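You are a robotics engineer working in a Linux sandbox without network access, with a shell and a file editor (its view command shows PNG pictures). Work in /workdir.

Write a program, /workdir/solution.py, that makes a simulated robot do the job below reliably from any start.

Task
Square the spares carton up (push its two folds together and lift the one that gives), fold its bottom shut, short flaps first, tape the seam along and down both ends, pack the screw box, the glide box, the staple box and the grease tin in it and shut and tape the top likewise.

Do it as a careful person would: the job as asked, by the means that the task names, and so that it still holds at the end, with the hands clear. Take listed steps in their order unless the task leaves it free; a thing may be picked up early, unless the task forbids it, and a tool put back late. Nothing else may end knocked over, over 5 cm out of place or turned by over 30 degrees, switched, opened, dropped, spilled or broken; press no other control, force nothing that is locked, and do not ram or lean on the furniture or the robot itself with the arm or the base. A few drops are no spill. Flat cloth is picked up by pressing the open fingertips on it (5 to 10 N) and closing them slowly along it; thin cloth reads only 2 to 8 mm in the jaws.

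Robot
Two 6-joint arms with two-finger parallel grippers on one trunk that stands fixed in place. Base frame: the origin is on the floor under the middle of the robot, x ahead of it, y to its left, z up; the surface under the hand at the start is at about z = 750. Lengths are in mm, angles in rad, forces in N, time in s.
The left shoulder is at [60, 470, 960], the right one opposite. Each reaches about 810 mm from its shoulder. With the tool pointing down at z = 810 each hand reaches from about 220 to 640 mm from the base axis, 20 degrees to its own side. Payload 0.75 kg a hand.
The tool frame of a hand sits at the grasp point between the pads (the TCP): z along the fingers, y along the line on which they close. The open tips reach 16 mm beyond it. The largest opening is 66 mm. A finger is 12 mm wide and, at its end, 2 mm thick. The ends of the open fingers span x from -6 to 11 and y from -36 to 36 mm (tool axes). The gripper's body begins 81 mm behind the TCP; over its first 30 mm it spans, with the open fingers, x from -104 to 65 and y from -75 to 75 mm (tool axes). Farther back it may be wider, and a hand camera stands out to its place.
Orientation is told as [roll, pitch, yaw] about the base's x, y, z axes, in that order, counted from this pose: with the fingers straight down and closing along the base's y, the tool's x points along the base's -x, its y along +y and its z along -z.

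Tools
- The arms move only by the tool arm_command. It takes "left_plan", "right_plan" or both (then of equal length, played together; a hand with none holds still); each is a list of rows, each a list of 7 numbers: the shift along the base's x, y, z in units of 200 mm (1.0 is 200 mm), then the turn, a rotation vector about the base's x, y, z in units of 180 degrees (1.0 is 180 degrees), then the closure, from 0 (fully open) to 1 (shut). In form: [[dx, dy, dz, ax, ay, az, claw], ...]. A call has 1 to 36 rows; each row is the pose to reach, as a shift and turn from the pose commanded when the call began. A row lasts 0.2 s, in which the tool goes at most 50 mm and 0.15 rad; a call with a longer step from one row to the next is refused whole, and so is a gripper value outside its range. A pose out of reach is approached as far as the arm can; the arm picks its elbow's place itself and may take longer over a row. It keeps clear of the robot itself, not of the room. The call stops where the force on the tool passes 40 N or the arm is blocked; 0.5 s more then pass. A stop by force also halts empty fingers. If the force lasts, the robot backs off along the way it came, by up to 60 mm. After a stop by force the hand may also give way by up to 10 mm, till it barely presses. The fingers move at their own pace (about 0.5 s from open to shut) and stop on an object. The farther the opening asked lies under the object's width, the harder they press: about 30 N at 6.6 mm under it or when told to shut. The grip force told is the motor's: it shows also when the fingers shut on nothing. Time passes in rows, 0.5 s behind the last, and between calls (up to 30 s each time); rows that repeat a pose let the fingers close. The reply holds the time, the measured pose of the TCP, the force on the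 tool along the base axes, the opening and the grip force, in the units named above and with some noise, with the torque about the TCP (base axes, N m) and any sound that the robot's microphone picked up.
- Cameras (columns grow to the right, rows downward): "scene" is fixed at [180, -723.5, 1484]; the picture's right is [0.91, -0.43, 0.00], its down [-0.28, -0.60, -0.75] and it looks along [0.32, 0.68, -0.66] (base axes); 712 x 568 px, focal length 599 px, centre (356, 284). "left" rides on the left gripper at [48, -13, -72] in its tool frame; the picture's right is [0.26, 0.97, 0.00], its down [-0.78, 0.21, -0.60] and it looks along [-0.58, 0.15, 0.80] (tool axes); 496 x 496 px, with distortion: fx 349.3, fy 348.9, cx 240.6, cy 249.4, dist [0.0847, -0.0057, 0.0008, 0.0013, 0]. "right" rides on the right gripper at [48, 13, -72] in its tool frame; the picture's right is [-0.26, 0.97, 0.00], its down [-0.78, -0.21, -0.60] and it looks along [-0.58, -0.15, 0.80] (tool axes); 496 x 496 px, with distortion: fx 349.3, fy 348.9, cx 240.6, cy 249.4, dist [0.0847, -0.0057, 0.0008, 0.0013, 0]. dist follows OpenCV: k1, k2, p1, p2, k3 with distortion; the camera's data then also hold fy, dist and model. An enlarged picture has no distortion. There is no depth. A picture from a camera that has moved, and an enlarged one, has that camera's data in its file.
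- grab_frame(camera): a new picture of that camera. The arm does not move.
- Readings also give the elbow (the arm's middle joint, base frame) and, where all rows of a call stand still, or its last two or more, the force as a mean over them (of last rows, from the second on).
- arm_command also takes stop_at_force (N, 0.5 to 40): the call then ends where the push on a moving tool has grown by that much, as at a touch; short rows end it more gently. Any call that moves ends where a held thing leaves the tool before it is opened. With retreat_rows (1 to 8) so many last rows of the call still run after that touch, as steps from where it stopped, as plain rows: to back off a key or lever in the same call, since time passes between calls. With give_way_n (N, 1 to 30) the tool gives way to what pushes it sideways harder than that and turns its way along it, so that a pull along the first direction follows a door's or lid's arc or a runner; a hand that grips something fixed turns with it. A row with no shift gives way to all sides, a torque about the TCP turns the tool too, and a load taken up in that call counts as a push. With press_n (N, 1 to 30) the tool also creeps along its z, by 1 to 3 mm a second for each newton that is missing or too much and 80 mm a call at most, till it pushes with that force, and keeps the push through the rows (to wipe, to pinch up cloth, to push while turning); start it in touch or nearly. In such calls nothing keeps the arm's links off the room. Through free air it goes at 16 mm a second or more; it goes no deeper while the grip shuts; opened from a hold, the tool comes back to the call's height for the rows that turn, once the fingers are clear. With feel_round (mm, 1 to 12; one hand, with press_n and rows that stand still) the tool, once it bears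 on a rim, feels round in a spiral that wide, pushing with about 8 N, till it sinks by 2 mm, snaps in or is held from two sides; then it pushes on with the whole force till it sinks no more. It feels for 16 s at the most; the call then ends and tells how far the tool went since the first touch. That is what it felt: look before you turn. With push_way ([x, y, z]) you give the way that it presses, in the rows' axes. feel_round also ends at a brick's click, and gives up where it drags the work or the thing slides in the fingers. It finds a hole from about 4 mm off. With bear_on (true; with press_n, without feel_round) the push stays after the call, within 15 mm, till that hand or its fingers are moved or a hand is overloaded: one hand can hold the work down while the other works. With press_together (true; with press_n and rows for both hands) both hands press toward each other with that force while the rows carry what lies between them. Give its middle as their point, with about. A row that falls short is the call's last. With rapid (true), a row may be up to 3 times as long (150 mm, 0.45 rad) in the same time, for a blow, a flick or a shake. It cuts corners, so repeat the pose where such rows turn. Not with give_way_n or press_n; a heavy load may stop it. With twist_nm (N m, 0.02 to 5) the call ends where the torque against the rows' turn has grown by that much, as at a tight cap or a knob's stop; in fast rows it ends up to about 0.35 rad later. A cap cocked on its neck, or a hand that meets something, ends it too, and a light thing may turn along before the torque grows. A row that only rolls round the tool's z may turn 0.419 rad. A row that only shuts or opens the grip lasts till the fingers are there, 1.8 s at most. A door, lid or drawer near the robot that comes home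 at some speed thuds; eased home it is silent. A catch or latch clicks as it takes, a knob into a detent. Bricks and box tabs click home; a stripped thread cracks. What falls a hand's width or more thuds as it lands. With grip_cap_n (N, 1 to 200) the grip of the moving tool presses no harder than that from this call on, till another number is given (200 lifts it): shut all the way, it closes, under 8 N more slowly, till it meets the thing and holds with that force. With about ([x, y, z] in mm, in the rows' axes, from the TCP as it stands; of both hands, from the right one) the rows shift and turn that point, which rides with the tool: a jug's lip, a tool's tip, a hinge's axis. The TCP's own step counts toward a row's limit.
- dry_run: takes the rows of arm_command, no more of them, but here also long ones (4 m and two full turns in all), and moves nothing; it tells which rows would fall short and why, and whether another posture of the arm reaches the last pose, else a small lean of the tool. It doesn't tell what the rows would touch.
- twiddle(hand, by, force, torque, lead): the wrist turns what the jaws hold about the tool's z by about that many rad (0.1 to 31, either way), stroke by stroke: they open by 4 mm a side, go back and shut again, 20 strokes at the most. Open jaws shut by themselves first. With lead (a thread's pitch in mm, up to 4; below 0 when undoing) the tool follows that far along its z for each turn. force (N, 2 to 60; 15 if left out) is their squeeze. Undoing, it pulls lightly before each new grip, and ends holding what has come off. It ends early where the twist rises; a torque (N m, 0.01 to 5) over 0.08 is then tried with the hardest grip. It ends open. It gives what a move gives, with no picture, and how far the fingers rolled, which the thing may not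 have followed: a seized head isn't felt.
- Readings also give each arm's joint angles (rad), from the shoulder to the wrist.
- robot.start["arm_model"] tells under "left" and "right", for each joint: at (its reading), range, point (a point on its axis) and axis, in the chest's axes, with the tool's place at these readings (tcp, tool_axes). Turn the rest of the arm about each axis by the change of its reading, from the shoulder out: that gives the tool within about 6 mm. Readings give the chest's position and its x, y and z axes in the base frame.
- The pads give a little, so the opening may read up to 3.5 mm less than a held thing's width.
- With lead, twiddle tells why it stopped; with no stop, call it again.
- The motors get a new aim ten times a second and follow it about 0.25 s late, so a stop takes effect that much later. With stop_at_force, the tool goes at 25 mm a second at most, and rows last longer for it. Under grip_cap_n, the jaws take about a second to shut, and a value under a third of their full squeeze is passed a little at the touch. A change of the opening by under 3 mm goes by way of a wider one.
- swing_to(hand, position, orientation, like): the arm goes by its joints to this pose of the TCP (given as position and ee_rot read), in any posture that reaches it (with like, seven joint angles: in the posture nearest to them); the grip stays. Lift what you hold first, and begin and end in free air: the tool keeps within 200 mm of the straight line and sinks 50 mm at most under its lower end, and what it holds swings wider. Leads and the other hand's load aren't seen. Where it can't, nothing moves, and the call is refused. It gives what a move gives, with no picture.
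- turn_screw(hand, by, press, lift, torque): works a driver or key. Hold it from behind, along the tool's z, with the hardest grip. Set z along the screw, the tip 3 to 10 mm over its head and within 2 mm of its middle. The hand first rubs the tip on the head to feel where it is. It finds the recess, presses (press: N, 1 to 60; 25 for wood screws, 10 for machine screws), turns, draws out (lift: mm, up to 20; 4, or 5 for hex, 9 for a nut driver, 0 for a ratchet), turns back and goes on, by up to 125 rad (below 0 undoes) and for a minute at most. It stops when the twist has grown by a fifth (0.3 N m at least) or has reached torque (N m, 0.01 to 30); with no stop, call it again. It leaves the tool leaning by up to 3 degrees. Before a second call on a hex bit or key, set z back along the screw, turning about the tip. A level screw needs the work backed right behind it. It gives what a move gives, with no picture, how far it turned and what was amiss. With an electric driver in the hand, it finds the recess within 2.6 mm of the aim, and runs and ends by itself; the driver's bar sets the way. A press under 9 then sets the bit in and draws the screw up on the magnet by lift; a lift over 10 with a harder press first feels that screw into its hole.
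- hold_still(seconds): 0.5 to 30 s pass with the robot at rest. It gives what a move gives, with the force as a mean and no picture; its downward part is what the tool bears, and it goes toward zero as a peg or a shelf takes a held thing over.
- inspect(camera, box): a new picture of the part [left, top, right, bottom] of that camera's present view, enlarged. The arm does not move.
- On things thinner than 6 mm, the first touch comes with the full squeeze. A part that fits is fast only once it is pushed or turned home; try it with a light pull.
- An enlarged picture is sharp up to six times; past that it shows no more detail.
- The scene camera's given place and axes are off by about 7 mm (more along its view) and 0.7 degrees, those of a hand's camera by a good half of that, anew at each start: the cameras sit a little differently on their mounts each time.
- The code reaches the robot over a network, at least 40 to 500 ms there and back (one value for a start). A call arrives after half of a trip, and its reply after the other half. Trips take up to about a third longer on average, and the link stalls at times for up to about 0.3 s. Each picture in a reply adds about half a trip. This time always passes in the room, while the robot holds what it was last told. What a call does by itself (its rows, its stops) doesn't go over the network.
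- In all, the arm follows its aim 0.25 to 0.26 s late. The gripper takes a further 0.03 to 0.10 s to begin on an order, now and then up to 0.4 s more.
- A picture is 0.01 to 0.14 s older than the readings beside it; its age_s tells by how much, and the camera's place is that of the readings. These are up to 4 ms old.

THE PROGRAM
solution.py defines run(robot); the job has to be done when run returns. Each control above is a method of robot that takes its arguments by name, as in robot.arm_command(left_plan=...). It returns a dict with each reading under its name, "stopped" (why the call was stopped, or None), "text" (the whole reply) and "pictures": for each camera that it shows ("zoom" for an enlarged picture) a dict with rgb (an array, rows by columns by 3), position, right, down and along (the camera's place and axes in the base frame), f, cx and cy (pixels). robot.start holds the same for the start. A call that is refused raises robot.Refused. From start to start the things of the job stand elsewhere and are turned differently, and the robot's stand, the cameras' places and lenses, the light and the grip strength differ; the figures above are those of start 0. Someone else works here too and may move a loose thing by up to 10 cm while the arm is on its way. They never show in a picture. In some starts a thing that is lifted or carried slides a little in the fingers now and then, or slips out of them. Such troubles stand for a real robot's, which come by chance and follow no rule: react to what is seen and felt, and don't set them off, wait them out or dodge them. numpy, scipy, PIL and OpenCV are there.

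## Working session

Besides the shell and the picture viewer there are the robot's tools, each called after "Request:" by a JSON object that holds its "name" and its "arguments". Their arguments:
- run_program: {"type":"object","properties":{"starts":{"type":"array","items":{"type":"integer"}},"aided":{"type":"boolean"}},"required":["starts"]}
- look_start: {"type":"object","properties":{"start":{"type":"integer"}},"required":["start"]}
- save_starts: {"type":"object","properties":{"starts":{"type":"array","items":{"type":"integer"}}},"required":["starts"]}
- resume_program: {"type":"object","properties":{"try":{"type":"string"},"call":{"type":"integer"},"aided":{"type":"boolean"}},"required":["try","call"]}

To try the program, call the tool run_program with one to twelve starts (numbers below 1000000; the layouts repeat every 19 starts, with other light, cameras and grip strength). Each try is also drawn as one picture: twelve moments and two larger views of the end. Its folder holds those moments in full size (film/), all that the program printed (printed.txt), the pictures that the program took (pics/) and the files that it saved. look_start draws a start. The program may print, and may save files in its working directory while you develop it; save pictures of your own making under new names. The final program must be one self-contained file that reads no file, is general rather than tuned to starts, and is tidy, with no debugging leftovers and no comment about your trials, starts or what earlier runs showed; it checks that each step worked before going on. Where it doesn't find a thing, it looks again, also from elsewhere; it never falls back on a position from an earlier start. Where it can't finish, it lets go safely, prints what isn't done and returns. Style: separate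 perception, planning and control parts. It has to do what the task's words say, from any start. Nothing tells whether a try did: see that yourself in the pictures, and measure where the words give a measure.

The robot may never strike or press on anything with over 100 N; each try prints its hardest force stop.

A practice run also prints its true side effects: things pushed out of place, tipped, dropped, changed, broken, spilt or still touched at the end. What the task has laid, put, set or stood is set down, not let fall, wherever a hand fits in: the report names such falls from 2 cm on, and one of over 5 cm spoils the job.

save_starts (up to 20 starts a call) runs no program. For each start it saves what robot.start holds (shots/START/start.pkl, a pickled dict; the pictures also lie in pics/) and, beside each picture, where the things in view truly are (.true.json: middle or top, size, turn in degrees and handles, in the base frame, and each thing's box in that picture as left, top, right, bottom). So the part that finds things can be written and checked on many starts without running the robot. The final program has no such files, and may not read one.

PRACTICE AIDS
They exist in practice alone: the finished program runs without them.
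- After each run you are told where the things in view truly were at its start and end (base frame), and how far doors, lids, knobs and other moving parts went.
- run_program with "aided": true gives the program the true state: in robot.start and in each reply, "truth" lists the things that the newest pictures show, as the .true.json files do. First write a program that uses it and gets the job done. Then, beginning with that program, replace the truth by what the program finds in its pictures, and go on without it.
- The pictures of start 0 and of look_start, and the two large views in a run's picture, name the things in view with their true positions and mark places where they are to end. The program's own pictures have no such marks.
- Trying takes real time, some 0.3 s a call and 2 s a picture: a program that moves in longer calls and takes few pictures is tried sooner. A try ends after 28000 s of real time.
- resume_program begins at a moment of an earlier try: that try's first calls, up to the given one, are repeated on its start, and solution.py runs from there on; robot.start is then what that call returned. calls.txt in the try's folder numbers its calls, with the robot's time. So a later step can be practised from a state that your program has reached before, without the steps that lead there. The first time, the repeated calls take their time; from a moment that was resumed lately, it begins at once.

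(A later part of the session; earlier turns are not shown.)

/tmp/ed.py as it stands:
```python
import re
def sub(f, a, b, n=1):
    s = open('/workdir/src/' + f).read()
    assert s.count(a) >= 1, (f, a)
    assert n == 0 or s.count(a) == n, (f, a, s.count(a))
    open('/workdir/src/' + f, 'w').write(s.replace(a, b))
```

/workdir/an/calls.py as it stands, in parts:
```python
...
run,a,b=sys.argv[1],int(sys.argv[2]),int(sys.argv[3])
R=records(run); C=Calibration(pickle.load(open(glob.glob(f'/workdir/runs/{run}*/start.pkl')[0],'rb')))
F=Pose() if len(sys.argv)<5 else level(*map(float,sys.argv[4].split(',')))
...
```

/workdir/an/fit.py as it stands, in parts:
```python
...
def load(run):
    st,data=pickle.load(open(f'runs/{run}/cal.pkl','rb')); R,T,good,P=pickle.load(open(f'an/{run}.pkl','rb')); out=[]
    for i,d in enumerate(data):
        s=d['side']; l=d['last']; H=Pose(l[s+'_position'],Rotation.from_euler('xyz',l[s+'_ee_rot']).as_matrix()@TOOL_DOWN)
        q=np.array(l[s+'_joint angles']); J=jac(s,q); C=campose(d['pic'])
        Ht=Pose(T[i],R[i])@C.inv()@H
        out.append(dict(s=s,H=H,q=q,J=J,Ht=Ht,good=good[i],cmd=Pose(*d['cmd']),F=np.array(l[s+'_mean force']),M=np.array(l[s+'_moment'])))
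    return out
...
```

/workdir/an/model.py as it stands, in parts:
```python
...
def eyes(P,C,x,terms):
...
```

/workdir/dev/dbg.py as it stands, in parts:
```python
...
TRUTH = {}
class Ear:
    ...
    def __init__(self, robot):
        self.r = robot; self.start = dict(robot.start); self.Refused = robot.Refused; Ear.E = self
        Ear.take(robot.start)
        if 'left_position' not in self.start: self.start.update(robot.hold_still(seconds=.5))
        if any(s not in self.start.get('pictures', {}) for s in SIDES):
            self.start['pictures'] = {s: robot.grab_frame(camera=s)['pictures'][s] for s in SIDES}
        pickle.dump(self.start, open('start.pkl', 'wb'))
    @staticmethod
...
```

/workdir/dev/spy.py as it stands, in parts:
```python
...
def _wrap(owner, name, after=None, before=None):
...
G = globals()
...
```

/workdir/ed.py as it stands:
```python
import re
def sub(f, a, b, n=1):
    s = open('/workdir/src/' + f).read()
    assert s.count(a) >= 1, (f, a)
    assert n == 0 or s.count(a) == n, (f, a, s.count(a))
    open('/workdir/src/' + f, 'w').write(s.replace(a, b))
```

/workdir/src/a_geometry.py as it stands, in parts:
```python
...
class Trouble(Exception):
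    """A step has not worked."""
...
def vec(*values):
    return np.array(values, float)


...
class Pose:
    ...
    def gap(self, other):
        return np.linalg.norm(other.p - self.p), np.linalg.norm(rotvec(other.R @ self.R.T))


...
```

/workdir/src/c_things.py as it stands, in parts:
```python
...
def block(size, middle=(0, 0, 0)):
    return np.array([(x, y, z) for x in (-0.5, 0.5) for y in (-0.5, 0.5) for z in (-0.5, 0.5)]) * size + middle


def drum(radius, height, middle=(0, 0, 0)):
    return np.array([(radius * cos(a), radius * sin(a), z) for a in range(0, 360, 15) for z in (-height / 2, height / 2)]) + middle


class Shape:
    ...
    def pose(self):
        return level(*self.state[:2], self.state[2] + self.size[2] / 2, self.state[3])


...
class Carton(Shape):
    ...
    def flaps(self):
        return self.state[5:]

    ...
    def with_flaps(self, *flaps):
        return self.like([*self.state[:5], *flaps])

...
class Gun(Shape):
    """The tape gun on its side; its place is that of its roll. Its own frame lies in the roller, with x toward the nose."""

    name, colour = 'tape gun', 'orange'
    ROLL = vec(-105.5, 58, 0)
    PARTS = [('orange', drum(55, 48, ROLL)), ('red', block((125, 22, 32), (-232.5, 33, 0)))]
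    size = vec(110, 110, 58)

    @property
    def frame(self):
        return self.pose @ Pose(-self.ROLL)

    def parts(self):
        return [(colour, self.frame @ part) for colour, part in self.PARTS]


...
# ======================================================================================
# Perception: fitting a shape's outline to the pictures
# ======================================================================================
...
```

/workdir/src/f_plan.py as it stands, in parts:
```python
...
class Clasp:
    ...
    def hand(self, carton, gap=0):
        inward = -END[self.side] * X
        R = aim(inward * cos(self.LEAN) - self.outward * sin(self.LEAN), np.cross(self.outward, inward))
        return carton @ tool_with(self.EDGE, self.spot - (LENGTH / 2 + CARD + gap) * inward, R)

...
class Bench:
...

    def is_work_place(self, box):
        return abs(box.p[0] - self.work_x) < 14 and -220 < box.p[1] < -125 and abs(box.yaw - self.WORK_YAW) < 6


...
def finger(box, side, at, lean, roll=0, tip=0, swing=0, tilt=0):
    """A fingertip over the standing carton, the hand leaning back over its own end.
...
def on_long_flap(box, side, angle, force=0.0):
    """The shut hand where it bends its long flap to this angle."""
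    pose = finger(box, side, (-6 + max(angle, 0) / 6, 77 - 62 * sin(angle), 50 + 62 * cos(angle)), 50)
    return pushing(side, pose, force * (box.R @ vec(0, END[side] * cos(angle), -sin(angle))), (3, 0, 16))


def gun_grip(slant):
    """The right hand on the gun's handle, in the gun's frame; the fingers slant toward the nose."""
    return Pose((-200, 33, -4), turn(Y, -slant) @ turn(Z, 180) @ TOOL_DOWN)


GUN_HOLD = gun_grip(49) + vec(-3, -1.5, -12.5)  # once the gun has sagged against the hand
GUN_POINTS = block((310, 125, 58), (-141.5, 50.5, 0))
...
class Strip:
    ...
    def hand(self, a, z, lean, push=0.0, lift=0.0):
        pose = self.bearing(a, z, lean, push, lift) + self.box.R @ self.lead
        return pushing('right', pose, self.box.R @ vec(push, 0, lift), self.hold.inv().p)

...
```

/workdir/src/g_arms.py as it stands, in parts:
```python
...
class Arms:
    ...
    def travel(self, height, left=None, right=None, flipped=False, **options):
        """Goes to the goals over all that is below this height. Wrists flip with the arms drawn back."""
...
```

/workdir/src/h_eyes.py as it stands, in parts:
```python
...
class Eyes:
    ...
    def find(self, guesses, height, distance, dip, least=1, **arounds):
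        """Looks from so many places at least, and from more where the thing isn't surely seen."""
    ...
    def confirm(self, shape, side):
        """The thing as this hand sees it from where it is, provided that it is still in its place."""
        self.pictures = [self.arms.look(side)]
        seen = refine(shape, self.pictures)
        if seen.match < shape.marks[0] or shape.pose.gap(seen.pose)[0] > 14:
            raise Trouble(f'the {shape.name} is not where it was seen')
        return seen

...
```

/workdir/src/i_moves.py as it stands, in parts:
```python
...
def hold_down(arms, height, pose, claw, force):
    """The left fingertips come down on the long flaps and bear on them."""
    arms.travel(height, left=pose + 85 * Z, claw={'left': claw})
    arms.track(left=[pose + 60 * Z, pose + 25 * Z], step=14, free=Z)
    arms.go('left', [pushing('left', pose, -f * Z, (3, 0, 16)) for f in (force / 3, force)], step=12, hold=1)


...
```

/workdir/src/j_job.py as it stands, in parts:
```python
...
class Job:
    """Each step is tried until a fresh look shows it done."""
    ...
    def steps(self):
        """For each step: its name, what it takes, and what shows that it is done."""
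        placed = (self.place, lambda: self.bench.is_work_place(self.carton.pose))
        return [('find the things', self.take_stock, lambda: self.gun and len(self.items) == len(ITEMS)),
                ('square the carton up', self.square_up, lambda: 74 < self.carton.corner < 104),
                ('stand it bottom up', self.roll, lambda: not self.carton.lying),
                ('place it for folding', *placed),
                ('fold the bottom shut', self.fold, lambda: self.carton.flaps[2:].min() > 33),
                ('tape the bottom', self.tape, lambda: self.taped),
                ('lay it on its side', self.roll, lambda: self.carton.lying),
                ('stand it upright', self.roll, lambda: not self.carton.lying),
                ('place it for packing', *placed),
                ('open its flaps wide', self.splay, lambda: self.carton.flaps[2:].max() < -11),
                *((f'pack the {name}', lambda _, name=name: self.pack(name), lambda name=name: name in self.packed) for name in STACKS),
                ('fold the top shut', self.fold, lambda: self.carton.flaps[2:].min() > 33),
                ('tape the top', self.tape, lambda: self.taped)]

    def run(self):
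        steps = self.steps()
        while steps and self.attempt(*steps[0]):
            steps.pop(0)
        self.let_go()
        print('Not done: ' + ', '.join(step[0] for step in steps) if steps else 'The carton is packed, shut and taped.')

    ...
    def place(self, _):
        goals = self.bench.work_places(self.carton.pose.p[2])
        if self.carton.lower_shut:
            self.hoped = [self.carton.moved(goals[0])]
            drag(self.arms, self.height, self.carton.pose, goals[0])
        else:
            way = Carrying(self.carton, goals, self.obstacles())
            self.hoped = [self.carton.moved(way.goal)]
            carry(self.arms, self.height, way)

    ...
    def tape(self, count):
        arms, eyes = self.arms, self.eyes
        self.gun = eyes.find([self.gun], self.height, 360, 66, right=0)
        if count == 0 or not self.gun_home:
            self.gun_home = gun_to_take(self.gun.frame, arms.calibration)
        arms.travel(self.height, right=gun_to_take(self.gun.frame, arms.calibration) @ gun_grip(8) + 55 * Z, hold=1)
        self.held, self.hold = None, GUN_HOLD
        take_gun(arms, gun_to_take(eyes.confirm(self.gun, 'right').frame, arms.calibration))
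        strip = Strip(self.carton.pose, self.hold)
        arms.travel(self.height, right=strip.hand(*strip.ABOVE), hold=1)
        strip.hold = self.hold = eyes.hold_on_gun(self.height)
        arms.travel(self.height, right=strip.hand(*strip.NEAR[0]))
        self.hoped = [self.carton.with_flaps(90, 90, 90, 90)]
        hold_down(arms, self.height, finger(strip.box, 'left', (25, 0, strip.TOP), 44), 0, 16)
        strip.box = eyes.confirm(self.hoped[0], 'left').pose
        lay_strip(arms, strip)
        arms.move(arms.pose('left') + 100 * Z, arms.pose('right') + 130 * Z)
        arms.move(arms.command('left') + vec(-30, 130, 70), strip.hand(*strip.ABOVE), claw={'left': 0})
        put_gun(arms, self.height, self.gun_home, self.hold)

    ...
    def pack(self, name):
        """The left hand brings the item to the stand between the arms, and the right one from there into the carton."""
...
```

```bash
cd /workdir; cat > /tmp/e1.py <<'EOF'
from ed import sub
sub('c_things.py', "ROLL = vec(-105.5, 58, 0)", "ROLL = vec(-105.5, 60, 0)")
sub('c_things.py', "drum(55, 48, ROLL)), ('red', block((125, 22, 32), (-232.5, 33, 0)))]", "drum(54.6, 49, ROLL)), ('red', block((132, 21.3, 30), (-230.5, 33, -0.5)))]")
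sub('f_plan.py', "(-6 + max(angle, 0) / 6, 77", "(-18 + max(angle, 0) / 3.6, 77")
sub('f_plan.py', "GUN_HOLD = gun_grip(49) + vec(-3, -1.5, -12.5)", "GUN_HOLD = gun_grip(46.5) + vec(0, -0.5, -9)")
sub('f_plan.py', '''    def is_work_place(self, box):
        return abs(box.p[0] - self.work_x) < 14 and -220 < box.p[1] < -125 and abs(box.yaw - self.WORK_YAW) < 6
''', '''    def is_work_place(self, box, slack=1.0):
        return np.all(np.abs((box.p[0] - self.work_x, box.p[1] + 172, box.yaw - self.WORK_YAW)) < vec(0, 35, 0) + slack * vec(14, 12, 6))
''')
sub('h_eyes.py', "seen.match < shape.marks[0] or", "seen.match < 0.8 * shape.marks[0] or")
sub('j_job.py', '''        arms.travel(self.height, right=strip.hand(*strip.NEAR[0]))
        self.hoped = [self.carton.with_flaps(90, 90, 90, 90)]
        hold_down(arms, self.height, finger(strip.box, 'left', (25, 0, strip.TOP), 44), 0, 16)
        strip.box = eyes.confirm(self.hoped[0], 'left').pose
''', '''        self.carton = eyes.find([self.carton], self.height, 400, 52, left=0)
        if self.carton.pose.gap(strip.box)[0] > 8:
            raise Trouble('the carton has been moved')
        arms.travel(self.height, right=strip.hand(*strip.NEAR[0]))
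        self.hoped = [self.carton.with_flaps(90, 90, 90, 90)]
        hold_down(arms, self.height, finger(strip.box, 'left', (25, 0, strip.TOP), 44), 0, 16)
''')
sub('j_job.py', '''        placed = (self.place, lambda: self.bench.is_work_place(self.carton.pose))
''', '''        placed = (self.place, lambda: self.bench.is_work_place(self.carton.pose))
        fold, tape, splay = (self.in_place(work) for work in (self.fold, self.tape, self.splay))
''')
sub('j_job.py', "', self.fold, lambda", "', fold, lambda", 2)
sub('j_job.py', "', self.tape, lambda", "', tape, lambda", 2)
sub('j_job.py', "', self.splay, lambda", "', splay, lambda")
sub('j_job.py', "lambda _, name=name: self.pack(name), lambda", "self.in_place(lambda _, name=name: self.pack(name)), lambda")
sub('j_job.py', '''    def run(self):
''', '''    def in_place(self, work):
        """This work, unless the carton has first to be brought back to where the hands can do it."""
        return lambda count: (work if self.bench.is_work_place(self.carton.pose, 2.4) else self.place)(count)

    def run(self):
''')
sub('j_job.py', "        if self.carton.lower_shut:\n", "        if self.carton.lower_shut and self.carton.flaps.max() < 15:\n")
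EOF
./py /tmp/e1.py; cat >> dev/spy.py <<'EOF'
def _pack(o):
    if isinstance(o, (Shape, Pose, Bench, SimpleNamespace, Calibration)): return ('@', type(o).__name__, _pack(vars(o)))
    if isinstance(o, dict): return {k: _pack(v) for k, v in o.items()}
    if isinstance(o, (list, tuple)): return type(o)(_pack(v) for v in o)
    return o
def _unpack(o):
    if isinstance(o, tuple) and len(o) == 3 and isinstance(o[0], str) and o[0] == '@':
        x = G[o[1]].__new__(G[o[1]]); vars(x).update(_unpack(o[2])); return x
    if isinstance(o, dict): return {k: _unpack(v) for k, v in o.items()}
    if isinstance(o, (list, tuple)): return type(o)(_unpack(v) for v in o)
    return o
def _save(job, name, *a):
    st = {'step': name, 'job': _pack({k: v for k, v in vars(job).items() if k not in ('arms', 'eyes', 'troubles')}),
          'arms': _pack({k: v for k, v in vars(job.arms).items() if k != 'robot' and k != 'last'}), 'last': {k: v for k, v in job.arms.last.items() if k not in ('pictures', 'truth')}, 'truth': dict(TRUTH)}
    pickle.dump(st, open('state_%d.pkl' % Ear.calls, 'wb'))
_wrap(Job, 'attempt', before=_save)
def resume(job, blob, call):
    import base64, zlib
    st = pickle.loads(zlib.decompress(base64.b85decode(blob))); Ear.calls = call
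    vars(job).update(_unpack(st['job'])); vars(job.arms).update(_unpack(st['arms'])); job.arms.last = st['last']; TRUTH.update(st['truth'])
    steps = job.steps(); steps = steps[[s[0] for s in steps].index(st['step']):]
    steps = steps[:G.get('STEPS', 99)]; job.steps = lambda: list(steps)
    job.run()
Job.TRIES = 3
EOF
python3 - <<'EOF'
s=open('/workdir/dev/dbg.py').read()
a=s.index("        if 'left_position' not in self.start"); b=s.index("        pickle.dump(self.start")
s=s[:a]+"        if 'START' in globals(): self.start = pickle.loads(__import__('zlib').decompress(__import__('base64').b85decode(START)))\n"+s[b:]
open('/workdir/dev/dbg.py','w').write(s)
EOF
cat > res.py <<'EOF'
# res.py run call : writes /tmp/r.py which resumes the job at that saved state
import sys,pickle,zlib,base64,glob
d=glob.glob(f'/workdir/runs/{sys.argv[1]}*')[0]; c=int(sys.argv[2])
enc=lambda b: repr(base64.b85encode(zlib.compress(b)))
st=pickle.load(open(d+'/start.pkl','rb')); st['pictures']={k:{a:b for a,b in v.items() if a!='rgb'} for k,v in st['pictures'].items()}
open('/tmp/r.py','w').write(f"START = {enc(pickle.dumps(st))}\ndef main(job): resume(job, {enc(open(f'{d}/state_{c}.pkl','rb').read())}, {c})\n")
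print(d, pickle.load(open(f'{d}/state_{c}.pkl','rb'))['step'])
EOF
echo "WATCH = {}" > /tmp/w.py; ./b.sh dev/spy.py /tmp/w.py && echo built
```

```text
built
```

Request:
{"name": "run_program", "arguments": {"starts": [3,6], "aided": true}}

```text
start 3: the program ran to its end; ended at 1391 s after 652 calls; force stops 4, the hardest at 45 N; side effects: none; picture: runs/074_start3/film.png
truly, at the start (base frame, mm): spares carton middle [350.0, -94.0, 752.0], turned -89.0 degrees; screw box middle [411.0, 369.0, 771.0], turned -161.0 degrees; spares carton inside top [308.0, -95.0, 828.0], turned -89.0 degrees; glide box middle [358.0, 240.0, 781.0], turned -161.0 degrees; staple box middle [324.0, 336.0, 768.0], turned -161.0 degrees; grease tin middle [445.0, 270.0, 774.0], turned -161.0 degrees; spares carton left bottom flap middle [267.0, -61.0, 758.0], turned to 0.0 degrees (shut 90.0, open 0.0); spares carton left wall middle [349.0, -59.0, 758.0], turned to 2.0 degrees (shut 90.0, open 0.0); spares carton front bottom flap middle [264.0, -96.0, 752.0], turned to 0.0 degrees (shut 90.0, open 0.0); picking tray middle [384.0, 304.0, 757.0], turned -161.0 degrees; spares carton left top flap middle [431.0, -57.0, 758.0], turned to 0.0 degrees (shut 90.0, open 0.0); spares carton front top flap middle [436.0, -92.0, 752.0], turned to 0.0 degrees (shut 90.0, open 0.0); spares carton back bottom flap middle [268.0, -246.0, 761.0], turned to 0.0 degrees (shut 90.0, open 0.0); spares carton back wall middle [354.0, -244.0, 761.0], turned to 178.0 degrees (shut 90.0, open 0.0); spares carton right bottom flap middle [272.0, -281.0, 754.0], turned to -0.0 degrees (shut 90.0, open 0.0); spares carton right wall middle [355.0, -279.0, 754.0], turned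 to 2.0 degrees (shut 90.0, open 0.0)
truly, at the end (base frame, mm): spares carton middle [378.0, -123.0, 800.0], turned -60.0 degrees; spares carton right top flap middle [348.0, -225.0, 844.0], turned to 90.0 degrees (shut 90.0, open 0.0); spares carton front top flap middle [345.0, -143.0, 848.0], turned to 90.3 degrees (shut 90.0, open 0.0)
truly, parts that move: spares carton left bottom flap turns from 90 (shut) to 0 (open) degrees: 0 at the start, 0 to 152 on the way, 89.7 at the end; spares carton left wall turns from 90 (shut) to 0 (open) degrees: 2 at the start, 2 to 135 on the way, 90.2 at the end; spares carton front bottom flap turns from 90 (shut) to 0 (open) degrees: 0 at the start, 0 to 90.7 on the way, 90 at the end; spares carton left top flap turns from 90 (shut) to 0 (open) degrees: 0 at the start, -4 to 92.1 on the way, 90 at the end; spares carton front top flap turns from 90 (shut) to 0 (open) degrees: 0 at the start, -39.4 to 90.3 on the way, 90.3 at the end; spares carton back bottom flap turns from 90 (shut) to 0 (open) degrees: 0 at the start, 0 to 90.7 on the way, 90 at the end; spares carton back wall turns from 90 (shut) to 0 (open) degrees: 178 at the start, 45 to 178 on the way, 89.8 at the end; spares carton right bottom flap turns from 90 (shut) to 0 (open) degrees: -0 at the start, -0 to 153.1 on the way, 89.7 at the end
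Trouble on try 1 to fold the bottom shut: stopped in row 7 (right hand): the force on the tool passed its limit at 41 N (the readings are from after the stop); the commanded pose is now the measured one
Trouble on try 1 to tape the bottom: stopped in row 9 (right hand): the held thing left the tool; the commanded pose is now the measured one
Trouble on try 2 to tape the bottom: stopped in row 11 (right hand): the force on the tool passed its limit at 40 N (the readings are from after the stop); the commanded pose is now the measured one
The glide box is not plainly seen in the carton.
Trouble on try 1 to pack the staple box: stopped in row 7 (left hand): the held thing left the tool; the commanded pose is now the measured one
The staple box is not plainly seen in the carton.
Trouble on try 1 to pack the grease tin: stopped in row 4 (left hand): the held thing left the tool; the commanded pose is now the measured one
Trouble on try 1 to tape the top: stopped in row 1 (right hand): the force on the tool passed its limit at 45 N (the readings are from after the stop); the commanded pose is now the measured one
Trouble in letting go: stopped in row 12 (right hand): the force on the tool passed its limit at 40 N (the readings are from after the stop); the commanded pose is now the measured one
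The carton is packed, shut and taped.

start 6: the program ran to its end; ended at 1109 s after 567 calls; force stops 1, the hardest at 40 N; side effects: none; picture: runs/074_start6/film.png
truly, at the start (base frame, mm): spares carton middle [429.0, -200.0, 752.0], turned -90.0 degrees; screw box middle [475.0, 156.0, 771.0], turned 166.0 degrees; spares carton inside top [387.0, -200.0, 828.0], turned -90.0 degrees; glide box middle [361.0, 78.0, 781.0], turned 166.0 degrees; staple box middle [386.0, 177.0, 768.0], turned 166.0 degrees; grease tin middle [450.0, 55.0, 774.0], turned 166.0 degrees; picking tray middle [418.0, 117.0, 757.0], turned 166.0 degrees; spares carton left bottom flap middle [347.0, -165.0, 758.0], turned to 0.0 degrees (shut 90.0, open 0.0); spares carton front bottom flap middle [343.0, -200.0, 752.0], turned to 0.0 degrees (shut 90.0, open 0.0); spares carton left wall middle [429.0, -165.0, 758.0], turned to 2.0 degrees (shut 90.0, open 0.0); spares carton back bottom flap middle [343.0, -350.0, 761.0], turned to 0.0 degrees (shut 90.0, open 0.0); spares carton back wall middle [429.0, -350.0, 761.0], turned to 178.0 degrees (shut 90.0, open 0.0); spares carton right bottom flap middle [347.0, -385.0, 754.0], turned to -0.0 degrees (shut 90.0, open 0.0); spares carton left top flap middle [512.0, -165.0, 758.0], turned to 0.0 degrees (shut 90.0, open 0.0); screw middle [636.0, -76.0, 821.0], turned -90.0 degrees; spares carton right wall middle [429.0, -385.0, 754.0], turned to 2.0 degrees (shut 90.0, open 0.0)
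truly, at the end (base frame, mm): spares carton middle [443.0, -131.0, 800.0], turned -59.0 degrees; spares carton right top flap middle [415.0, -234.0, 844.0], turned to 90.0 degrees (shut 90.0, open 0.0); spares carton front top flap middle [410.0, -151.0, 848.0], turned to 90.3 degrees (shut 90.0, open 0.0); spares carton back top flap middle [344.0, -191.0, 848.0], turned to 90.1 degrees (shut 90.0, open 0.0)
truly, parts that move: spares carton left bottom flap turns from 90 (shut) to 0 (open) degrees: 0 at the start, 0 to 150.6 on the way, 89.7 at the end; spares carton front bottom flap turns from 90 (shut) to 0 (open) degrees: 0 at the start, 0 to 90.7 on the way, 90 at the end; spares carton left wall turns from 90 (shut) to 0 (open) degrees: 2 at the start, 2 to 135 on the way, 90.1 at the end; spares carton back bottom flap turns from 90 (shut) to 0 (open) degrees: 0 at the start, 0 to 90.6 on the way, 90 at the end; spares carton back wall turns from 90 (shut) to 0 (open) degrees: 178 at the start, 45 to 178 on the way, 89.9 at the end; spares carton right bottom flap turns from 90 (shut) to 0 (open) degrees: -0 at the start, -0 to 154.3 on the way, 89.7 at the end; spares carton left top flap turns from 90 (shut) to 0 (open) degrees: 0 at the start, -3.8 to 92.1 on the way, 90 at the end; spares carton right wall turns from 90 (shut) to 0 (open) degrees: 2 at the start, 2 to 135 on the way, 90.1 at the end
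Trouble on try 1 to fold the bottom shut: stopped in row 7 (right hand): the force on the tool passed its limit at 40 N (the readings are from after the stop); the commanded pose is now the measured one
The glide box is not plainly seen in the carton.
The staple box is not plainly seen in the carton.
The carton is packed, shut and taped.
```

```bash
cd /workdir; for d in runs/074*; do echo $d; sed -n '/fold_long_flaps done/,$p' $d/log.txt | cut -c1-180 | head -90; done
```

```text
runs/074_start3
    fold_long_flaps done   t=360 c=151
    see carton [320,-150,748,-47,89,88,88,47,52] m=0.81 d=0.4 So | true 321,-153,874 yaw -48 lbf87 lw90 fbf47 bbf47 rbf87 btf7 t=364 c=155
== tape the bottom 0 t=364 c=155
    see tape gun [449,-518,750,2] m=0.85 d=0.8 | true 444,-520,779 yaw 1.0 t=370 c=157
    conf tape gun [448,-519,749,2] m=0.61 d=0.4 | true 444,-520,779 yaw 1.0 t=380 c=160
      ! stopped 390.1 stopped in row 9 (right hand): the held thing left the tool; the commanded pose is now the measured one
   TROUBLE Slip('stopped in row 9 (right hand): the held thing left the tool; the commanded pose is now the measured one') t=390 c=164 @ move:1110 < go:1118 < take_gun:1364 < tape:
     t=390 | l p=249,34,1159 e=0,0,0 a=0.0 F=5,-10,9 o=65.7 | r p=388,-549,856 e=0,0,0 a=0.0 F=2,-1,4 o=0.0
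    see carton [321,-150,748,-47,89,88,88,47,51] m=0.83 d=0.4 So | true 321,-153,874 yaw -48 lbf87 lw90 fbf47 bbf47 rbf87 btf7 t=413 c=174
== tape the bottom 1 t=413 c=174
    see tape gun [449,-520,750,2] m=0.85 d=0.8 | true 444,-523,779 yaw 1.0 t=419 c=176
    conf tape gun [448,-521,749,2] m=0.59 d=0.4 | true 444,-523,779 yaw 1.0 t=429 c=179
      ! stopped 439.1 stopped in row 11 (right hand): the force on the tool passed its limit at 40 N (the readings are from after the stop); t
   TROUBLE Trouble('stopped in row 11 (right hand): the force on the tool passed its limit at 40 N (the readings are from after the stop); the commanded pose is  t=439 c=183 @ move
     t=439 | l p=249,33,1150 e=0,0,0 a=0.0 F=-6,13,-10 o=65.7 | r p=400,-551,882 e=0,0,0 a=0.0 F=3,-1,1 o=22.4
    see carton [320,-150,748,-47,89,88,88,47,46] m=0.84 d=0.4 So | true 321,-153,874 yaw -48 lbf87 lw90 fbf47 bbf47 rbf87 btf7 t=463 c=193
== tape the bottom 2 t=463 c=193
    see tape gun [444,-549,750,5] m=0.86 d=0.8 | true 438,-550,779 yaw 5.0 t=470 c=195
    conf tape gun [443,-550,749,5] m=0.72 d=0.4 | true 438,-550,779 yaw 5.0 t=479 c=198
    take_gun done   t=493 c=203
    hold [-201.0, 33.9, -10.2] [-1.4, -2.6, -0.0] t=512 c=210
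    see carton [320,-148,749,-47,90,87,88,45,45] m=0.85 d=0.5 So | true 321,-153,874 yaw -48 lbf87 lw90 fbf47 bbf47 rbf87 btf7 t=515 c=212
      strip 150,-30,23,0,0 lead 0,6,6 F 11,10,-2
      strip 136,-43,23,0,0 lead -2,6,8 F 9,10,-3
      ~ 531.9 heard: rip
      strip 126,-45,23,-6,0 lead -2,6,8 F 5,-1,-2
      ~ 534.3 heard: rip, rip
      strip 126,2,23,-4,1 lead -2,0,-1 F 1,2,-11
      strip 90,18,-4,0,0 lead 4,3,3 F 2,10,3
      ~ 539.6 heard: rip
      strip 78,12,-9,0,-9 lead 1,6,3 F 2,6,6
      ~ 541.8 heard: rip
      strip 24,12,-9,0,-9 lead 1,4,3 F 2,-5,-1
      ~ 555.8 heard: rip, rip
      strip -88,12,-9,0,-9 lead 2,3,3 F 5,-5,1
      ~ 557.0 heard: rip
      strip -100,12,-9,0,-6 lead 4,4,3 F 5,-6,-4
      strip -136,-12,-54,0,0 lead 5,6,10 F -2,0,0
      ~ 566.2 heard: rip
      strip -126,-18,-54,6,0 lead 5,7,12 F -22,10,-4
      strip -126,-36,-54,6,0 lead 5,7,10 F -7,-1,0
      strip -126,-64,-54,6,0 lead 5,8,8 F -6,-1,1
      ~ 570.9 heard: snap
      strip -126,-64,-42,6,0 lead 5,7,7 F -20,9,-5
      strip -126,-54,-32,5,0 lead 5,7,8 F -17,9,-3
      strip -156,-50,-30,0,0 lead 3,3,7 F 9,-8,-8
    lay_strip done   t=574 c=238
    put_gun done   t=603 c=250
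    see carton [326,-157,749,-40,90,90,90,90,90] m=0.71 d=0.4 So | true 328,-160,874 yaw -40 lbf90 lw90 fbf90 bbf90 rbf90 btf7 t=614 c=255
    see carton [326,-158,749,-40,90,90,90,90,90] m=0.72 d=0.3 So | true 328,-160,874 yaw -40 lbf90 lw90 fbf90 bbf90 rbf90 btf7 t=620 c=258
    cover [1.0, 0.8899999856948853, 1.0]
== lay it on its side 0 t=620 c=258
    carry done   t=663 c=271
    see carton [325,-140,750,-88,90,-2,-1,-2,1] m=0.84 d=0.4 Lc | true 325,-142,828 yaw -88 lbf90 lw90 fbf90 bbf90 rbf90 btf7 t=679 c=278
== stand it upright 0 t=679 c=278
    carry done   t=715 c=290
    see carton [321,-139,749,-88,90,-2,-2,-1,5] m=0.82 d=0.4 Sc | true 322,-141,800 yaw -88 lbf90 lw90 fbf90 bbf90 rbf90 btf7 t=730 c=297
== place it for packing 0 t=730 c=297
    drag done   t=746 c=303
    see carton [320,-147,747,-50,90,-5,-6,-2,6] m=0.84 d=0.4 Sc | true 320,-149,800 yaw -50 lbf90 lw90 fbf90 bbf90 rbf90 btf7 t=751 c=307
== open its flaps wide 0 t=751 c=307
    splay_long_flaps done   t=764 c=312
    see carton [319,-160,747,-60,90,-5,-6,-19,-15] m=0.85 d=0.4 Sc | true 319,-162,800 yaw -61 lbf90 lw90 fbf90 ftf-17 bbf90 rbf90 btf-15 t=768 c=316
== pack the glide box 0 t=768 c=316
    see glide box [353,244,753,-70] m=0.76 d=0.9 | true 358,240,781 yaw -71 t=773 c=318
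    conf glide box [352,244,753,110] m=0.78 d=0.3 | true 358,240,781 yaw -71 t=776 c=320
    set_down done 1.4  t=797 c=333
    see glide box [127,-2,833,-90] m=0.79 d=0.8 | true 129,-1,860 yaw 269 t=806 c=338
    conf glide box [127,-2,833,-90] m=0.97 d=0.2 | true 129,-1,860 yaw 269 t=809 c=340
    set_down done -1.8  t=830 c=355
    see carton [319,-160,747,-60,90,-5,-6,-19,-15] m=0.84 d=0.4 Sc | true 319,-161,800 yaw -61 lbf90 lw90 fbf90 ftf-17 bbf90 rbf90 btf-15 t=839 c=362
== pack the screw box 0 t=839 c=362
    see screw box [404,373,752,-70] m=0.78 d=0.8 | true 411,369,771 yaw -71 t=846 c=364
    conf screw box [405,370,752,110] m=0.73 d=0.2 | true 411,369,771 yaw -71 t=850 c=366
    set_down done 0.8  t=873 c=380
    see screw box [126,1,833,-90] m=0.78 d=0.9 | true 128,2,850 yaw 269 t=883 c=385
    conf screw box [126,5,833,-90] m=0.73 d=0.2 | true 128,2,850 yaw 269 t=886 c=387
    set_down done -1.4  t=910 c=402
    see carton [319,-160,747,-60,90,-5,-6,-19,-15] m=0.84 d=0.4 Sc | true 319,-161,800 yaw -61 lbf90 lw90 fbf90 ftf-17 bbf90 rbf90 btf-15 t=918 c=409
== pack the staple box 0 t=918 c=409
    see staple box [318,340,753,-70] m=0.79 d=0.8 | true 324,336,768 yaw -71 t=924 c=411
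    conf staple box [319,338,753,110] m=0.78 d=0.2 | true 324,336,768 yaw -71 t=928 c=413
      ! stopped 936.6 stopped in row 7 (left hand): the held thing left the tool; the commanded pose is now the measured one
   TROUBLE Slip('stopped in row 7 (left hand): the held thing left the tool; the commanded pose is now the measured one') t=937 c=419 @ move:1110 < travel:1132 < leave_on_stand:162
     t=937 | l p=327,303,974 e=0,0,0 a=0.0 F=10,-6,1 o=0.1 | r p=293,-362,1077 e=0,0,0 a=0.0 F=0,1,0 o=65.9
    see carton [319,-160,748,-60,90,-5,-5,-19,-15] m=0.84 d=0.4 Sc | true 319,-161,800 yaw -61 lbf90 lw90 fbf90 ftf-17 bbf90 rbf90 btf-15 t=953 c=428
== pack the staple box 1 t=953 c=428
    see staple box [310,337,752,-77] m=0.94 d=0.7 | true 316,334,768 yaw -77 t=959 c=430
    conf staple box [310,336,753,103] m=0.77 d=0.2 | true 316,334,768 yaw -77 t=963 c=432
      !  left hand out of reach, approached as far as the arm can row 2 (row 2: the arm would meet the robot's body; short by 3.0 mm and 0.0 rad)
runs/074_start6
    fold_long_flaps done   t=344 c=154
    see carton [394,-148,748,-49,89,88,88,47,45] m=0.81 d=0.4 So | true 392,-150,874 yaw -49 lbf87 fbf47 lw90 bbf47 rbf87 btf7 t=348 c=158
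== tape the bottom 0 t=348 c=158
    see tape gun [502,-621,750,0] m=0.87 d=0.8 | true 495,-620,779 yaw 0.0 t=353 c=160
    conf tape gun [503,-621,751,1] m=0.78 d=0.3 | true 495,-620,779 yaw 0.0 t=362 c=162
    take_gun done   t=374 c=167
    hold [-201.6, 34.9, -12.7] [0.5, -0.7, 1.2] t=392 c=174
    see carton [394,-147,749,-49,90,88,88,47,45] m=0.85 d=0.5 So | true 392,-150,874 yaw -49 lbf87 fbf47 lw90 bbf47 rbf87 btf7 t=395 c=176
      strip 150,-30,23,0,0 lead -2,5,8 F 13,12,-2
      strip 136,-43,23,0,0 lead -3,7,11 F 12,13,-3
      ~ 410.3 heard: rip
      strip 126,-45,23,-6,0 lead -3,6,10 F 5,-1,-2
      ~ 412.6 heard: rip
      strip 126,2,23,-4,1 lead -3,0,0 F 0,1,-11
      strip 90,18,-4,0,0 lead 3,2,4 F 3,10,1
      ~ 417.6 heard: rip
      strip 78,12,-9,0,-9 lead 2,6,4 F 2,9,9
      ~ 419.6 heard: rip
      strip 24,12,-9,0,-9 lead 2,7,4 F 1,-1,1
      ~ 433.1 heard: rip, rip
      strip -88,12,-9,0,-9 lead 3,5,4 F 5,-8,-1
      strip -100,12,-9,0,-6 lead 4,5,4 F 4,-8,-2
      strip -136,-12,-54,0,0 lead 4,6,11 F -1,0,0
      ~ 443.1 heard: rip
      strip -126,-18,-54,6,0 lead 4,6,14 F -22,12,-4
      strip -126,-36,-54,6,0 lead 4,7,12 F -9,0,1
      strip -126,-64,-54,6,0 lead 4,7,12 F -8,-1,1
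      ~ 447.3 heard: snap
      strip -126,-64,-42,6,0 lead 4,6,9 F -19,13,-6
      strip -126,-54,-32,5,0 lead 4,5,8 F -17,11,-4
      strip -156,-50,-30,0,0 lead 5,4,9 F 10,-10,-6
    lay_strip done   t=451 c=202
    put_gun done   t=478 c=214
    see carton [390,-152,749,-48,90,90,90,90,90] m=0.83 d=0.4 So | true 388,-152,874 yaw -49 lbf90 fbf90 lw90 bbf90 rbf90 btf6 t=488 c=219
    cover [1.0, 0.9200000166893005, 1.0]
== lay it on its side 0 t=488 c=219
    carry done   t=526 c=232
    see carton [398,-141,750,-88,90,0,-2,0,4] m=0.85 d=0.4 Lc | true 396,-142,828 yaw -88 lbf90 fbf90 lw90 bbf90 rbf90 btf6 t=540 c=239
== stand it upright 0 t=540 c=239
    carry done   t=574 c=251
    see carton [397,-141,748,-89,90,-3,-2,-1,5] m=0.77 d=0.4 Sc | true 396,-142,800 yaw -90 lbf90 fbf90 lw90 bbf90 rbf90 btf6 t=590 c=258
== place it for packing 0 t=590 c=258
    drag done   t=605 c=264
    see carton [397,-155,747,-50,90,-3,-7,-2,6] m=0.81 d=0.5 Sc | true 396,-155,800 yaw -50 lbf90 fbf90 lw90 bbf90 rbf90 btf6 t=609 c=268
== open its flaps wide 0 t=609 c=268
    splay_long_flaps done   t=621 c=273
    see carton [395,-164,747,-56,90,-4,-6,-19,-16] m=0.81 d=0.4 Sc | true 393,-164,800 yaw -57 lbf90 fbf90 lw90 bbf90 rbf90 ftf-18 btf-16 t=625 c=277
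== pack the glide box 0 t=625 c=277
    see glide box [361,80,752,76] m=0.76 d=0.8 | true 361,78,781 yaw 256 t=628 c=279
    conf glide box [360,80,753,76] m=0.78 d=0.3 | true 361,78,781 yaw 256 t=632 c=281
    set_down done -1.0  t=650 c=295
    see glide box [125,-4,833,-90] m=0.80 d=0.7 | true 125,-1,860 yaw 270 t=660 c=300
    conf glide box [125,-4,833,-90] m=0.97 d=0.3 | true 125,-1,860 yaw 270 t=662 c=302
    set_down done 1.3  t=682 c=316
    see carton [395,-164,747,-56,90,-4,-6,-19,-16] m=0.80 d=0.4 Sc | true 393,-164,800 yaw -57 lbf90 fbf90 lw90 bbf90 rbf90 ftf-18 btf-16 t=690 c=323
== pack the screw box 0 t=690 c=323
    see screw box [475,160,753,76] m=0.95 d=0.6 | true 475,156,771 yaw 256 t=694 c=325
    conf screw box [474,156,753,76] m=0.73 d=0.2 | true 475,156,771 yaw 256 t=699 c=327
    set_down done -2.1  t=718 c=341
    see screw box [125,0,833,-90] m=0.79 d=0.8 | true 125,3,850 yaw 269 t=728 c=346
    conf screw box [125,0,834,-90] m=0.80 d=0.2 | true 125,3,850 yaw 269 t=731 c=348
    set_down done -0.1  t=752 c=363
    see carton [395,-164,747,-56,90,-4,-6,-19,-16] m=0.81 d=0.4 Sc | true 393,-164,800 yaw -57 lbf90 fbf90 lw90 bbf90 rbf90 ftf-18 btf-16 t=760 c=370
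== pack the staple box 0 t=760 c=370
    see staple box [385,179,753,76] m=0.93 d=0.7 | true 386,177,768 yaw 256 t=764 c=372
    conf staple box [384,178,753,76] m=0.77 d=0.2 | true 386,177,768 yaw 256 t=768 c=374
    set_down done 1.7  t=786 c=387
    see staple box [125,-2,833,-89] m=0.79 d=0.9 | true 125,2,847 yaw 270 t=796 c=392
    conf staple box [125,-2,834,-90] m=0.97 d=0.3 | true 125,2,847 yaw 270 t=799 c=394
    set_down done -1.4  t=818 c=408
    see carton [395,-164,747,-56,90,-4,-6,-19,-16] m=0.81 d=0.4 Sc | true 394,-164,800 yaw -57 lbf90 fbf90 lw90 bbf90 rbf90 ftf-18 btf-16 t=826 c=415
== pack the grease tin 0 t=826 c=415
    see grease tin [447,77,752,1] m=0.79 d=0.8 | true 447,74,774 yaw 165 t=829 c=417
    conf grease tin [448,77,752,139] m=0.81 d=0.4 | true 447,74,774 yaw 165 t=832 c=419
    set_down done -3.2  t=852 c=434
    see grease tin [126,-3,831,-95] m=0.93 d=0.8 | true 125,-1,853 yaw 116 t=862 c=439
    conf grease tin [126,-3,832,-91] m=0.88 d=0.3 | true 125,-1,853 yaw 116 t=865 c=441
    set_down done -3.5  t=886 c=457
    see carton [395,-163,748,-56,90,-4,-6,-19,-16] m=0.83 d=0.4 Sc | true 394,-164,800 yaw -57 lbf90 fbf90 lw90 bbf90 rbf90 ftf-18 btf-16 t=895 c=464
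== fold the top shut 0 t=895 c=464
    fold_short_flaps done   t=913 c=475
    see carton [395,-165,749,-56,90,90,90,-20,-16] m=0.89 d=0.6 Sc | true 393,-164,800 yaw -57 lbf90 fbf90 lw90 bbf90 rbf90 ltf92 ftf-18 btf-16 rtf83 t=917 c=478
    short right 84
    fold_long_flaps done   t=949 c=493
    see carton [379,-170,749,-58,89,74,88,45,44] m=0.84 d=0.4 Sc | true 377,-171,800 yaw -59 lbf90 fbf90 lw90 bbf90 rbf90 ltf87 ftf47 btf45 rtf87 t=953 c=497
== tape the top 0 t=953 c=497
    see tape gun [505,-623,750,-1] m=0.89 d=0.8 | true 498,-623,779 yaw -2.0 t=959 c=499
    conf tape gun [505,-623,751,-1] m=0.77 d=0.3 | true 498,-623,779 yaw -2.0 t=967 c=502
    take_gun done   t=980 c=507
    hold [-201.9, 34.5, -12.8] [0.7, -0.3, 0.0] t=996 c=514
```

View /workdir/runs/074_start6/film.png

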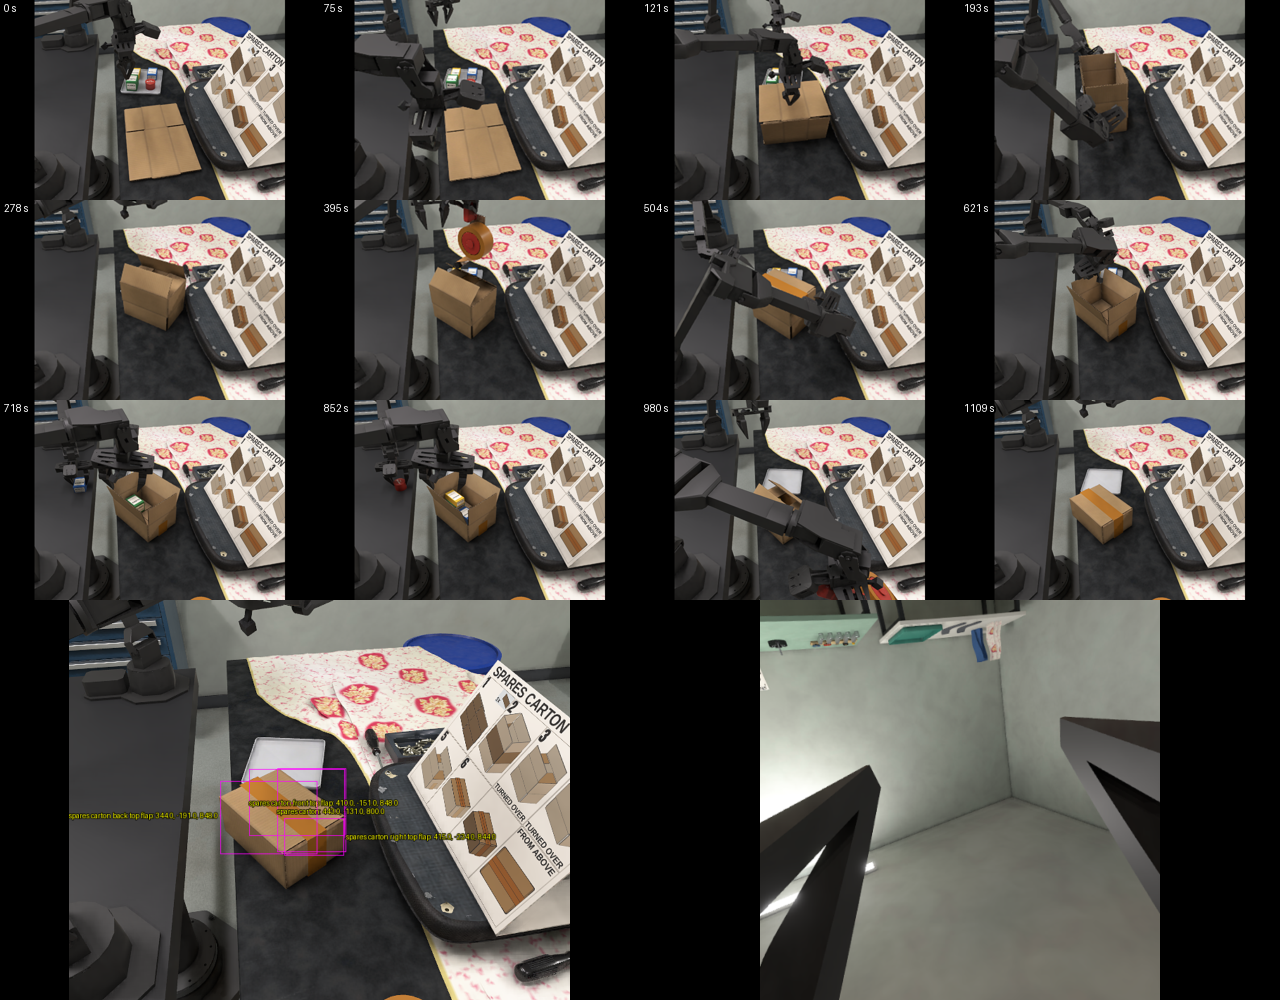

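```bash
cd /workdir; cp -r src old/src_074; sed -n '/== fold the bottom shut 0/,/fold_long_flaps done/p' runs/074_start6/log.txt | cut -c1-190; echo; sed -n '/== pack the staple box 1/,$p' runs/074_start3/log.txt | grep -v "strip\|~" | cut -c1-190; tail -n 8 runs/074_start6/log.txt | cut -c1-170
```

```text
== fold the bottom shut 0 t=221 c=96
    fold_short_flaps done   t=240 c=106
    see carton [390,-155,747,-48,87,90,90,-1,1] m=0.74 d=0.5 So | true 388,-156,874 yaw -48 lbf86 lw87 rbf82 t=244 c=110
    see carton [390,-156,747,-47,87,90,90,-1,1] m=0.78 d=0.4 So | true 388,-156,874 yaw -48 lbf86 lw87 rbf82 t=248 c=113
    short left 88
    short right 82
      ! stopped 264.1 stopped in row 7 (right hand): the force on the tool passed its limit at 40 N (the readings are from after the stop); th
   TROUBLE Trouble('stopped in row 7 (right hand): the force on the tool passed its limit at 40 N (the readings are from after the stop); the commanded pose is n t=264 c=119 @ move:1110 < be
     t=264 | l p=406,-127,964 e=0,0,0 a=0.0 F=-5,7,1 o=0.0 | r p=386,-178,957 e=0,0,0 a=0.0 F=-2,-2,3 o=0.0
    see carton [442,-119,748,-40,90,88,88,45,31] m=0.80 d=0.5 So | true 440,-120,874 yaw -40 lbf86 fbf31 lw89 bbf24 rbf84 btf7 t=283 c=128
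== fold the bottom shut 1 t=283 c=128
    carry done   t=315 c=140
    see carton [394,-150,748,-50,89,88,88,25,26] m=0.82 d=0.4 So | true 392,-150,874 yaw -51 lbf85 fbf31 lw90 bbf24 rbf84 btf6 t=330 c=147
== fold the bottom shut 2 t=330 c=147
    fold_long_flaps done   t=344 c=154

== pack the staple box 1 t=953 c=428
    see staple box [310,337,752,-77] m=0.94 d=0.7 | true 316,334,768 yaw -77 t=959 c=430
    conf staple box [310,336,753,103] m=0.77 d=0.2 | true 316,334,768 yaw -77 t=963 c=432
      !  left hand out of reach, approached as far as the arm can row 2 (row 2: the arm would meet the robot's body; short by 3.0 mm and 0.0 rad)
    set_down done -0.2  t=985 c=446
    see staple box [125,6,833,-90] m=0.73 d=0.7 | true 128,1,847 yaw 269 t=995 c=451
    conf staple box [126,-1,834,-90] m=0.97 d=0.5 | true 128,1,847 yaw 269 t=998 c=453
    set_down done -2.6  t=1021 c=469
    see carton [319,-160,748,-60,90,-5,-5,-19,-15] m=0.83 d=0.4 Sc | true 319,-161,800 yaw -61 lbf90 lw90 fbf90 ftf-17 bbf90 rbf90 btf-15 t=1030 c=476
== pack the grease tin 0 t=1030 c=476
    see grease tin [440,275,752,-1] m=0.84 d=0.9 | true 445,270,774 yaw -161 t=1035 c=478
    conf grease tin [440,276,751,179] m=0.79 d=0.3 | true 445,270,774 yaw -161 t=1039 c=480
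      ! stopped 1047.0 stopped in row 4 (left hand): the held thing left the tool; the commanded pose is now the measured one
   TROUBLE Slip('stopped in row 4 (left hand): the held thing left the tool; the commanded pose is now the measured one') t=1047 c=485 @ move:1110 < go:1118 < take_item:1415 < take:1622 < pa
     t=1047 | l p=441,275,857 e=0,0,0 a=0.0 F=-2,2,-1 o=0.0 | r p=293,-360,1082 e=0,0,0 a=0.0 F=0,0,1 o=66.0
    see carton [319,-159,748,-60,90,-5,-6,-19,-15] m=0.84 d=0.4 Sc | true 319,-161,800 yaw -61 lbf90 lw90 fbf90 ftf-17 bbf90 rbf90 btf-15 t=1064 c=494
== pack the grease tin 1 t=1064 c=494
    see grease tin [444,280,751,0] m=0.86 d=0.9 | true 449,276,774 yaw -159 t=1069 c=496
    conf grease tin [444,281,751,-178] m=0.79 d=0.3 | true 449,276,774 yaw -159 t=1073 c=498
    set_down done 1.9  t=1095 c=511
    see grease tin [125,-1,831,-95] m=0.93 d=0.8 | true 127,-1,853 yaw 112 t=1104 c=516
    conf grease tin [125,-1,831,-96] m=0.85 d=0.3 | true 127,-1,853 yaw 112 t=1107 c=518
    set_down done -4.6  t=1132 c=534
    see carton [319,-159,747,-60,90,-5,-6,-19,-15] m=0.84 d=0.4 Sc | true 319,-161,800 yaw -61 lbf90 lw90 fbf90 ftf-17 bbf90 rbf90 btf-15 t=1140 c=541
== fold the top shut 0 t=1140 c=541
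    fold_short_flaps done   t=1161 c=552
    see carton [319,-160,748,-60,90,90,90,-19,-15] m=0.89 d=0.6 Sc | true 320,-161,800 yaw -61 lbf90 lw90 fbf90 ltf92 ftf-17 bbf90 rbf90 btf-15 rtf83 t=1165 c=555
    short right 82
    fold_long_flaps done   t=1200 c=570
    see carton [311,-159,749,-59,90,77,88,46,44] m=0.88 d=0.3 Sc | true 311,-162,800 yaw -60 lbf90 lw90 fbf90 ltf87 ftf47 bbf90 rbf90 btf45 rtf87 t=1204 c=574
== tape the top 0 t=1204 c=574
    see tape gun [454,-514,749,2] m=0.81 d=1.0 | true 448,-517,781 yaw 1.0 t=1210 c=576
    conf tape gun [452,-513,750,2] m=0.45 d=0.4 | true 448,-517,781 yaw 1.0 t=1220 c=579
    take_gun done   t=1234 c=584
    hold [-199.8, 34.6, -15.6] [5.5, 2.1, -0.1] t=1252 c=591
    see carton [310,-158,750,-59,90,78,88,45,43] m=0.89 d=0.4 Sc | true 311,-162,800 yaw -60 lbf90 lw90 fbf90 ltf87 ftf47 bbf90 rbf90 btf45 rtf87 t=1255 c=593
      ! stopped 1340.4 stopped in row 1 (right hand): the force on the tool passed its limit at 45 N (the readings are from after the stop); th
   TROUBLE Trouble('stopped in row 1 (right hand): the force on the tool passed its limit at 45 N (the readings are from after the stop); the commanded pose is n t=1340 c=630 @ move:1110 < g
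     t=1340 | l p=303,65,1037 e=0,0,0 a=0.0 F=5,-5,-1 o=65.8 | r p=361,-537,767 e=0,0,0 a=0.0 F=-6,2,31 o=25.0
      ! stopped 1355.6 stopped in row 12 (right hand): the force on the tool passed its limit at 40 N (the readings are from after the stop); t
    see carton [310,-159,750,-59,90,90,90,90,90] m=0.78 d=0.4 Sc | true 311,-162,800 yaw -60 lbf90 lw90 fbf90 ltf90 ftf90 bbf90 rbf90 btf90 rtf90 t=1377 c=647
    cover [1.0, 1.0, 1.0]
END t=1391 c=652
      strip -126,-54,-32,5,0 lead 1,5,5 F -17,9,-5
      strip -156,-50,-30,0,0 lead 2,3,7 F 12,-8,-4
    lay_strip done   t=1055 c=542
    put_gun done   t=1080 c=554
    see carton [379,-170,750,-58,90,90,90,90,90] m=0.74 d=0.4 Sc | true 377,-170,800 yaw -59 lbf90 fbf90 lw90 bbf90 rbf90 ltf90 ftf90 btf90 rtf90 t=1090 c=559
    see carton [379,-170,750,-58,90,90,90,90,90] m=0.79 d=0.3 Sc | true 377,-170,800 yaw -59 lbf90 fbf90 lw90 bbf90 rbf90 ltf90 ftf90 btf90 rtf90 t=1095 c=562
    cover [1.0, 1.0, 1.0]
END t=1109 c=567
```

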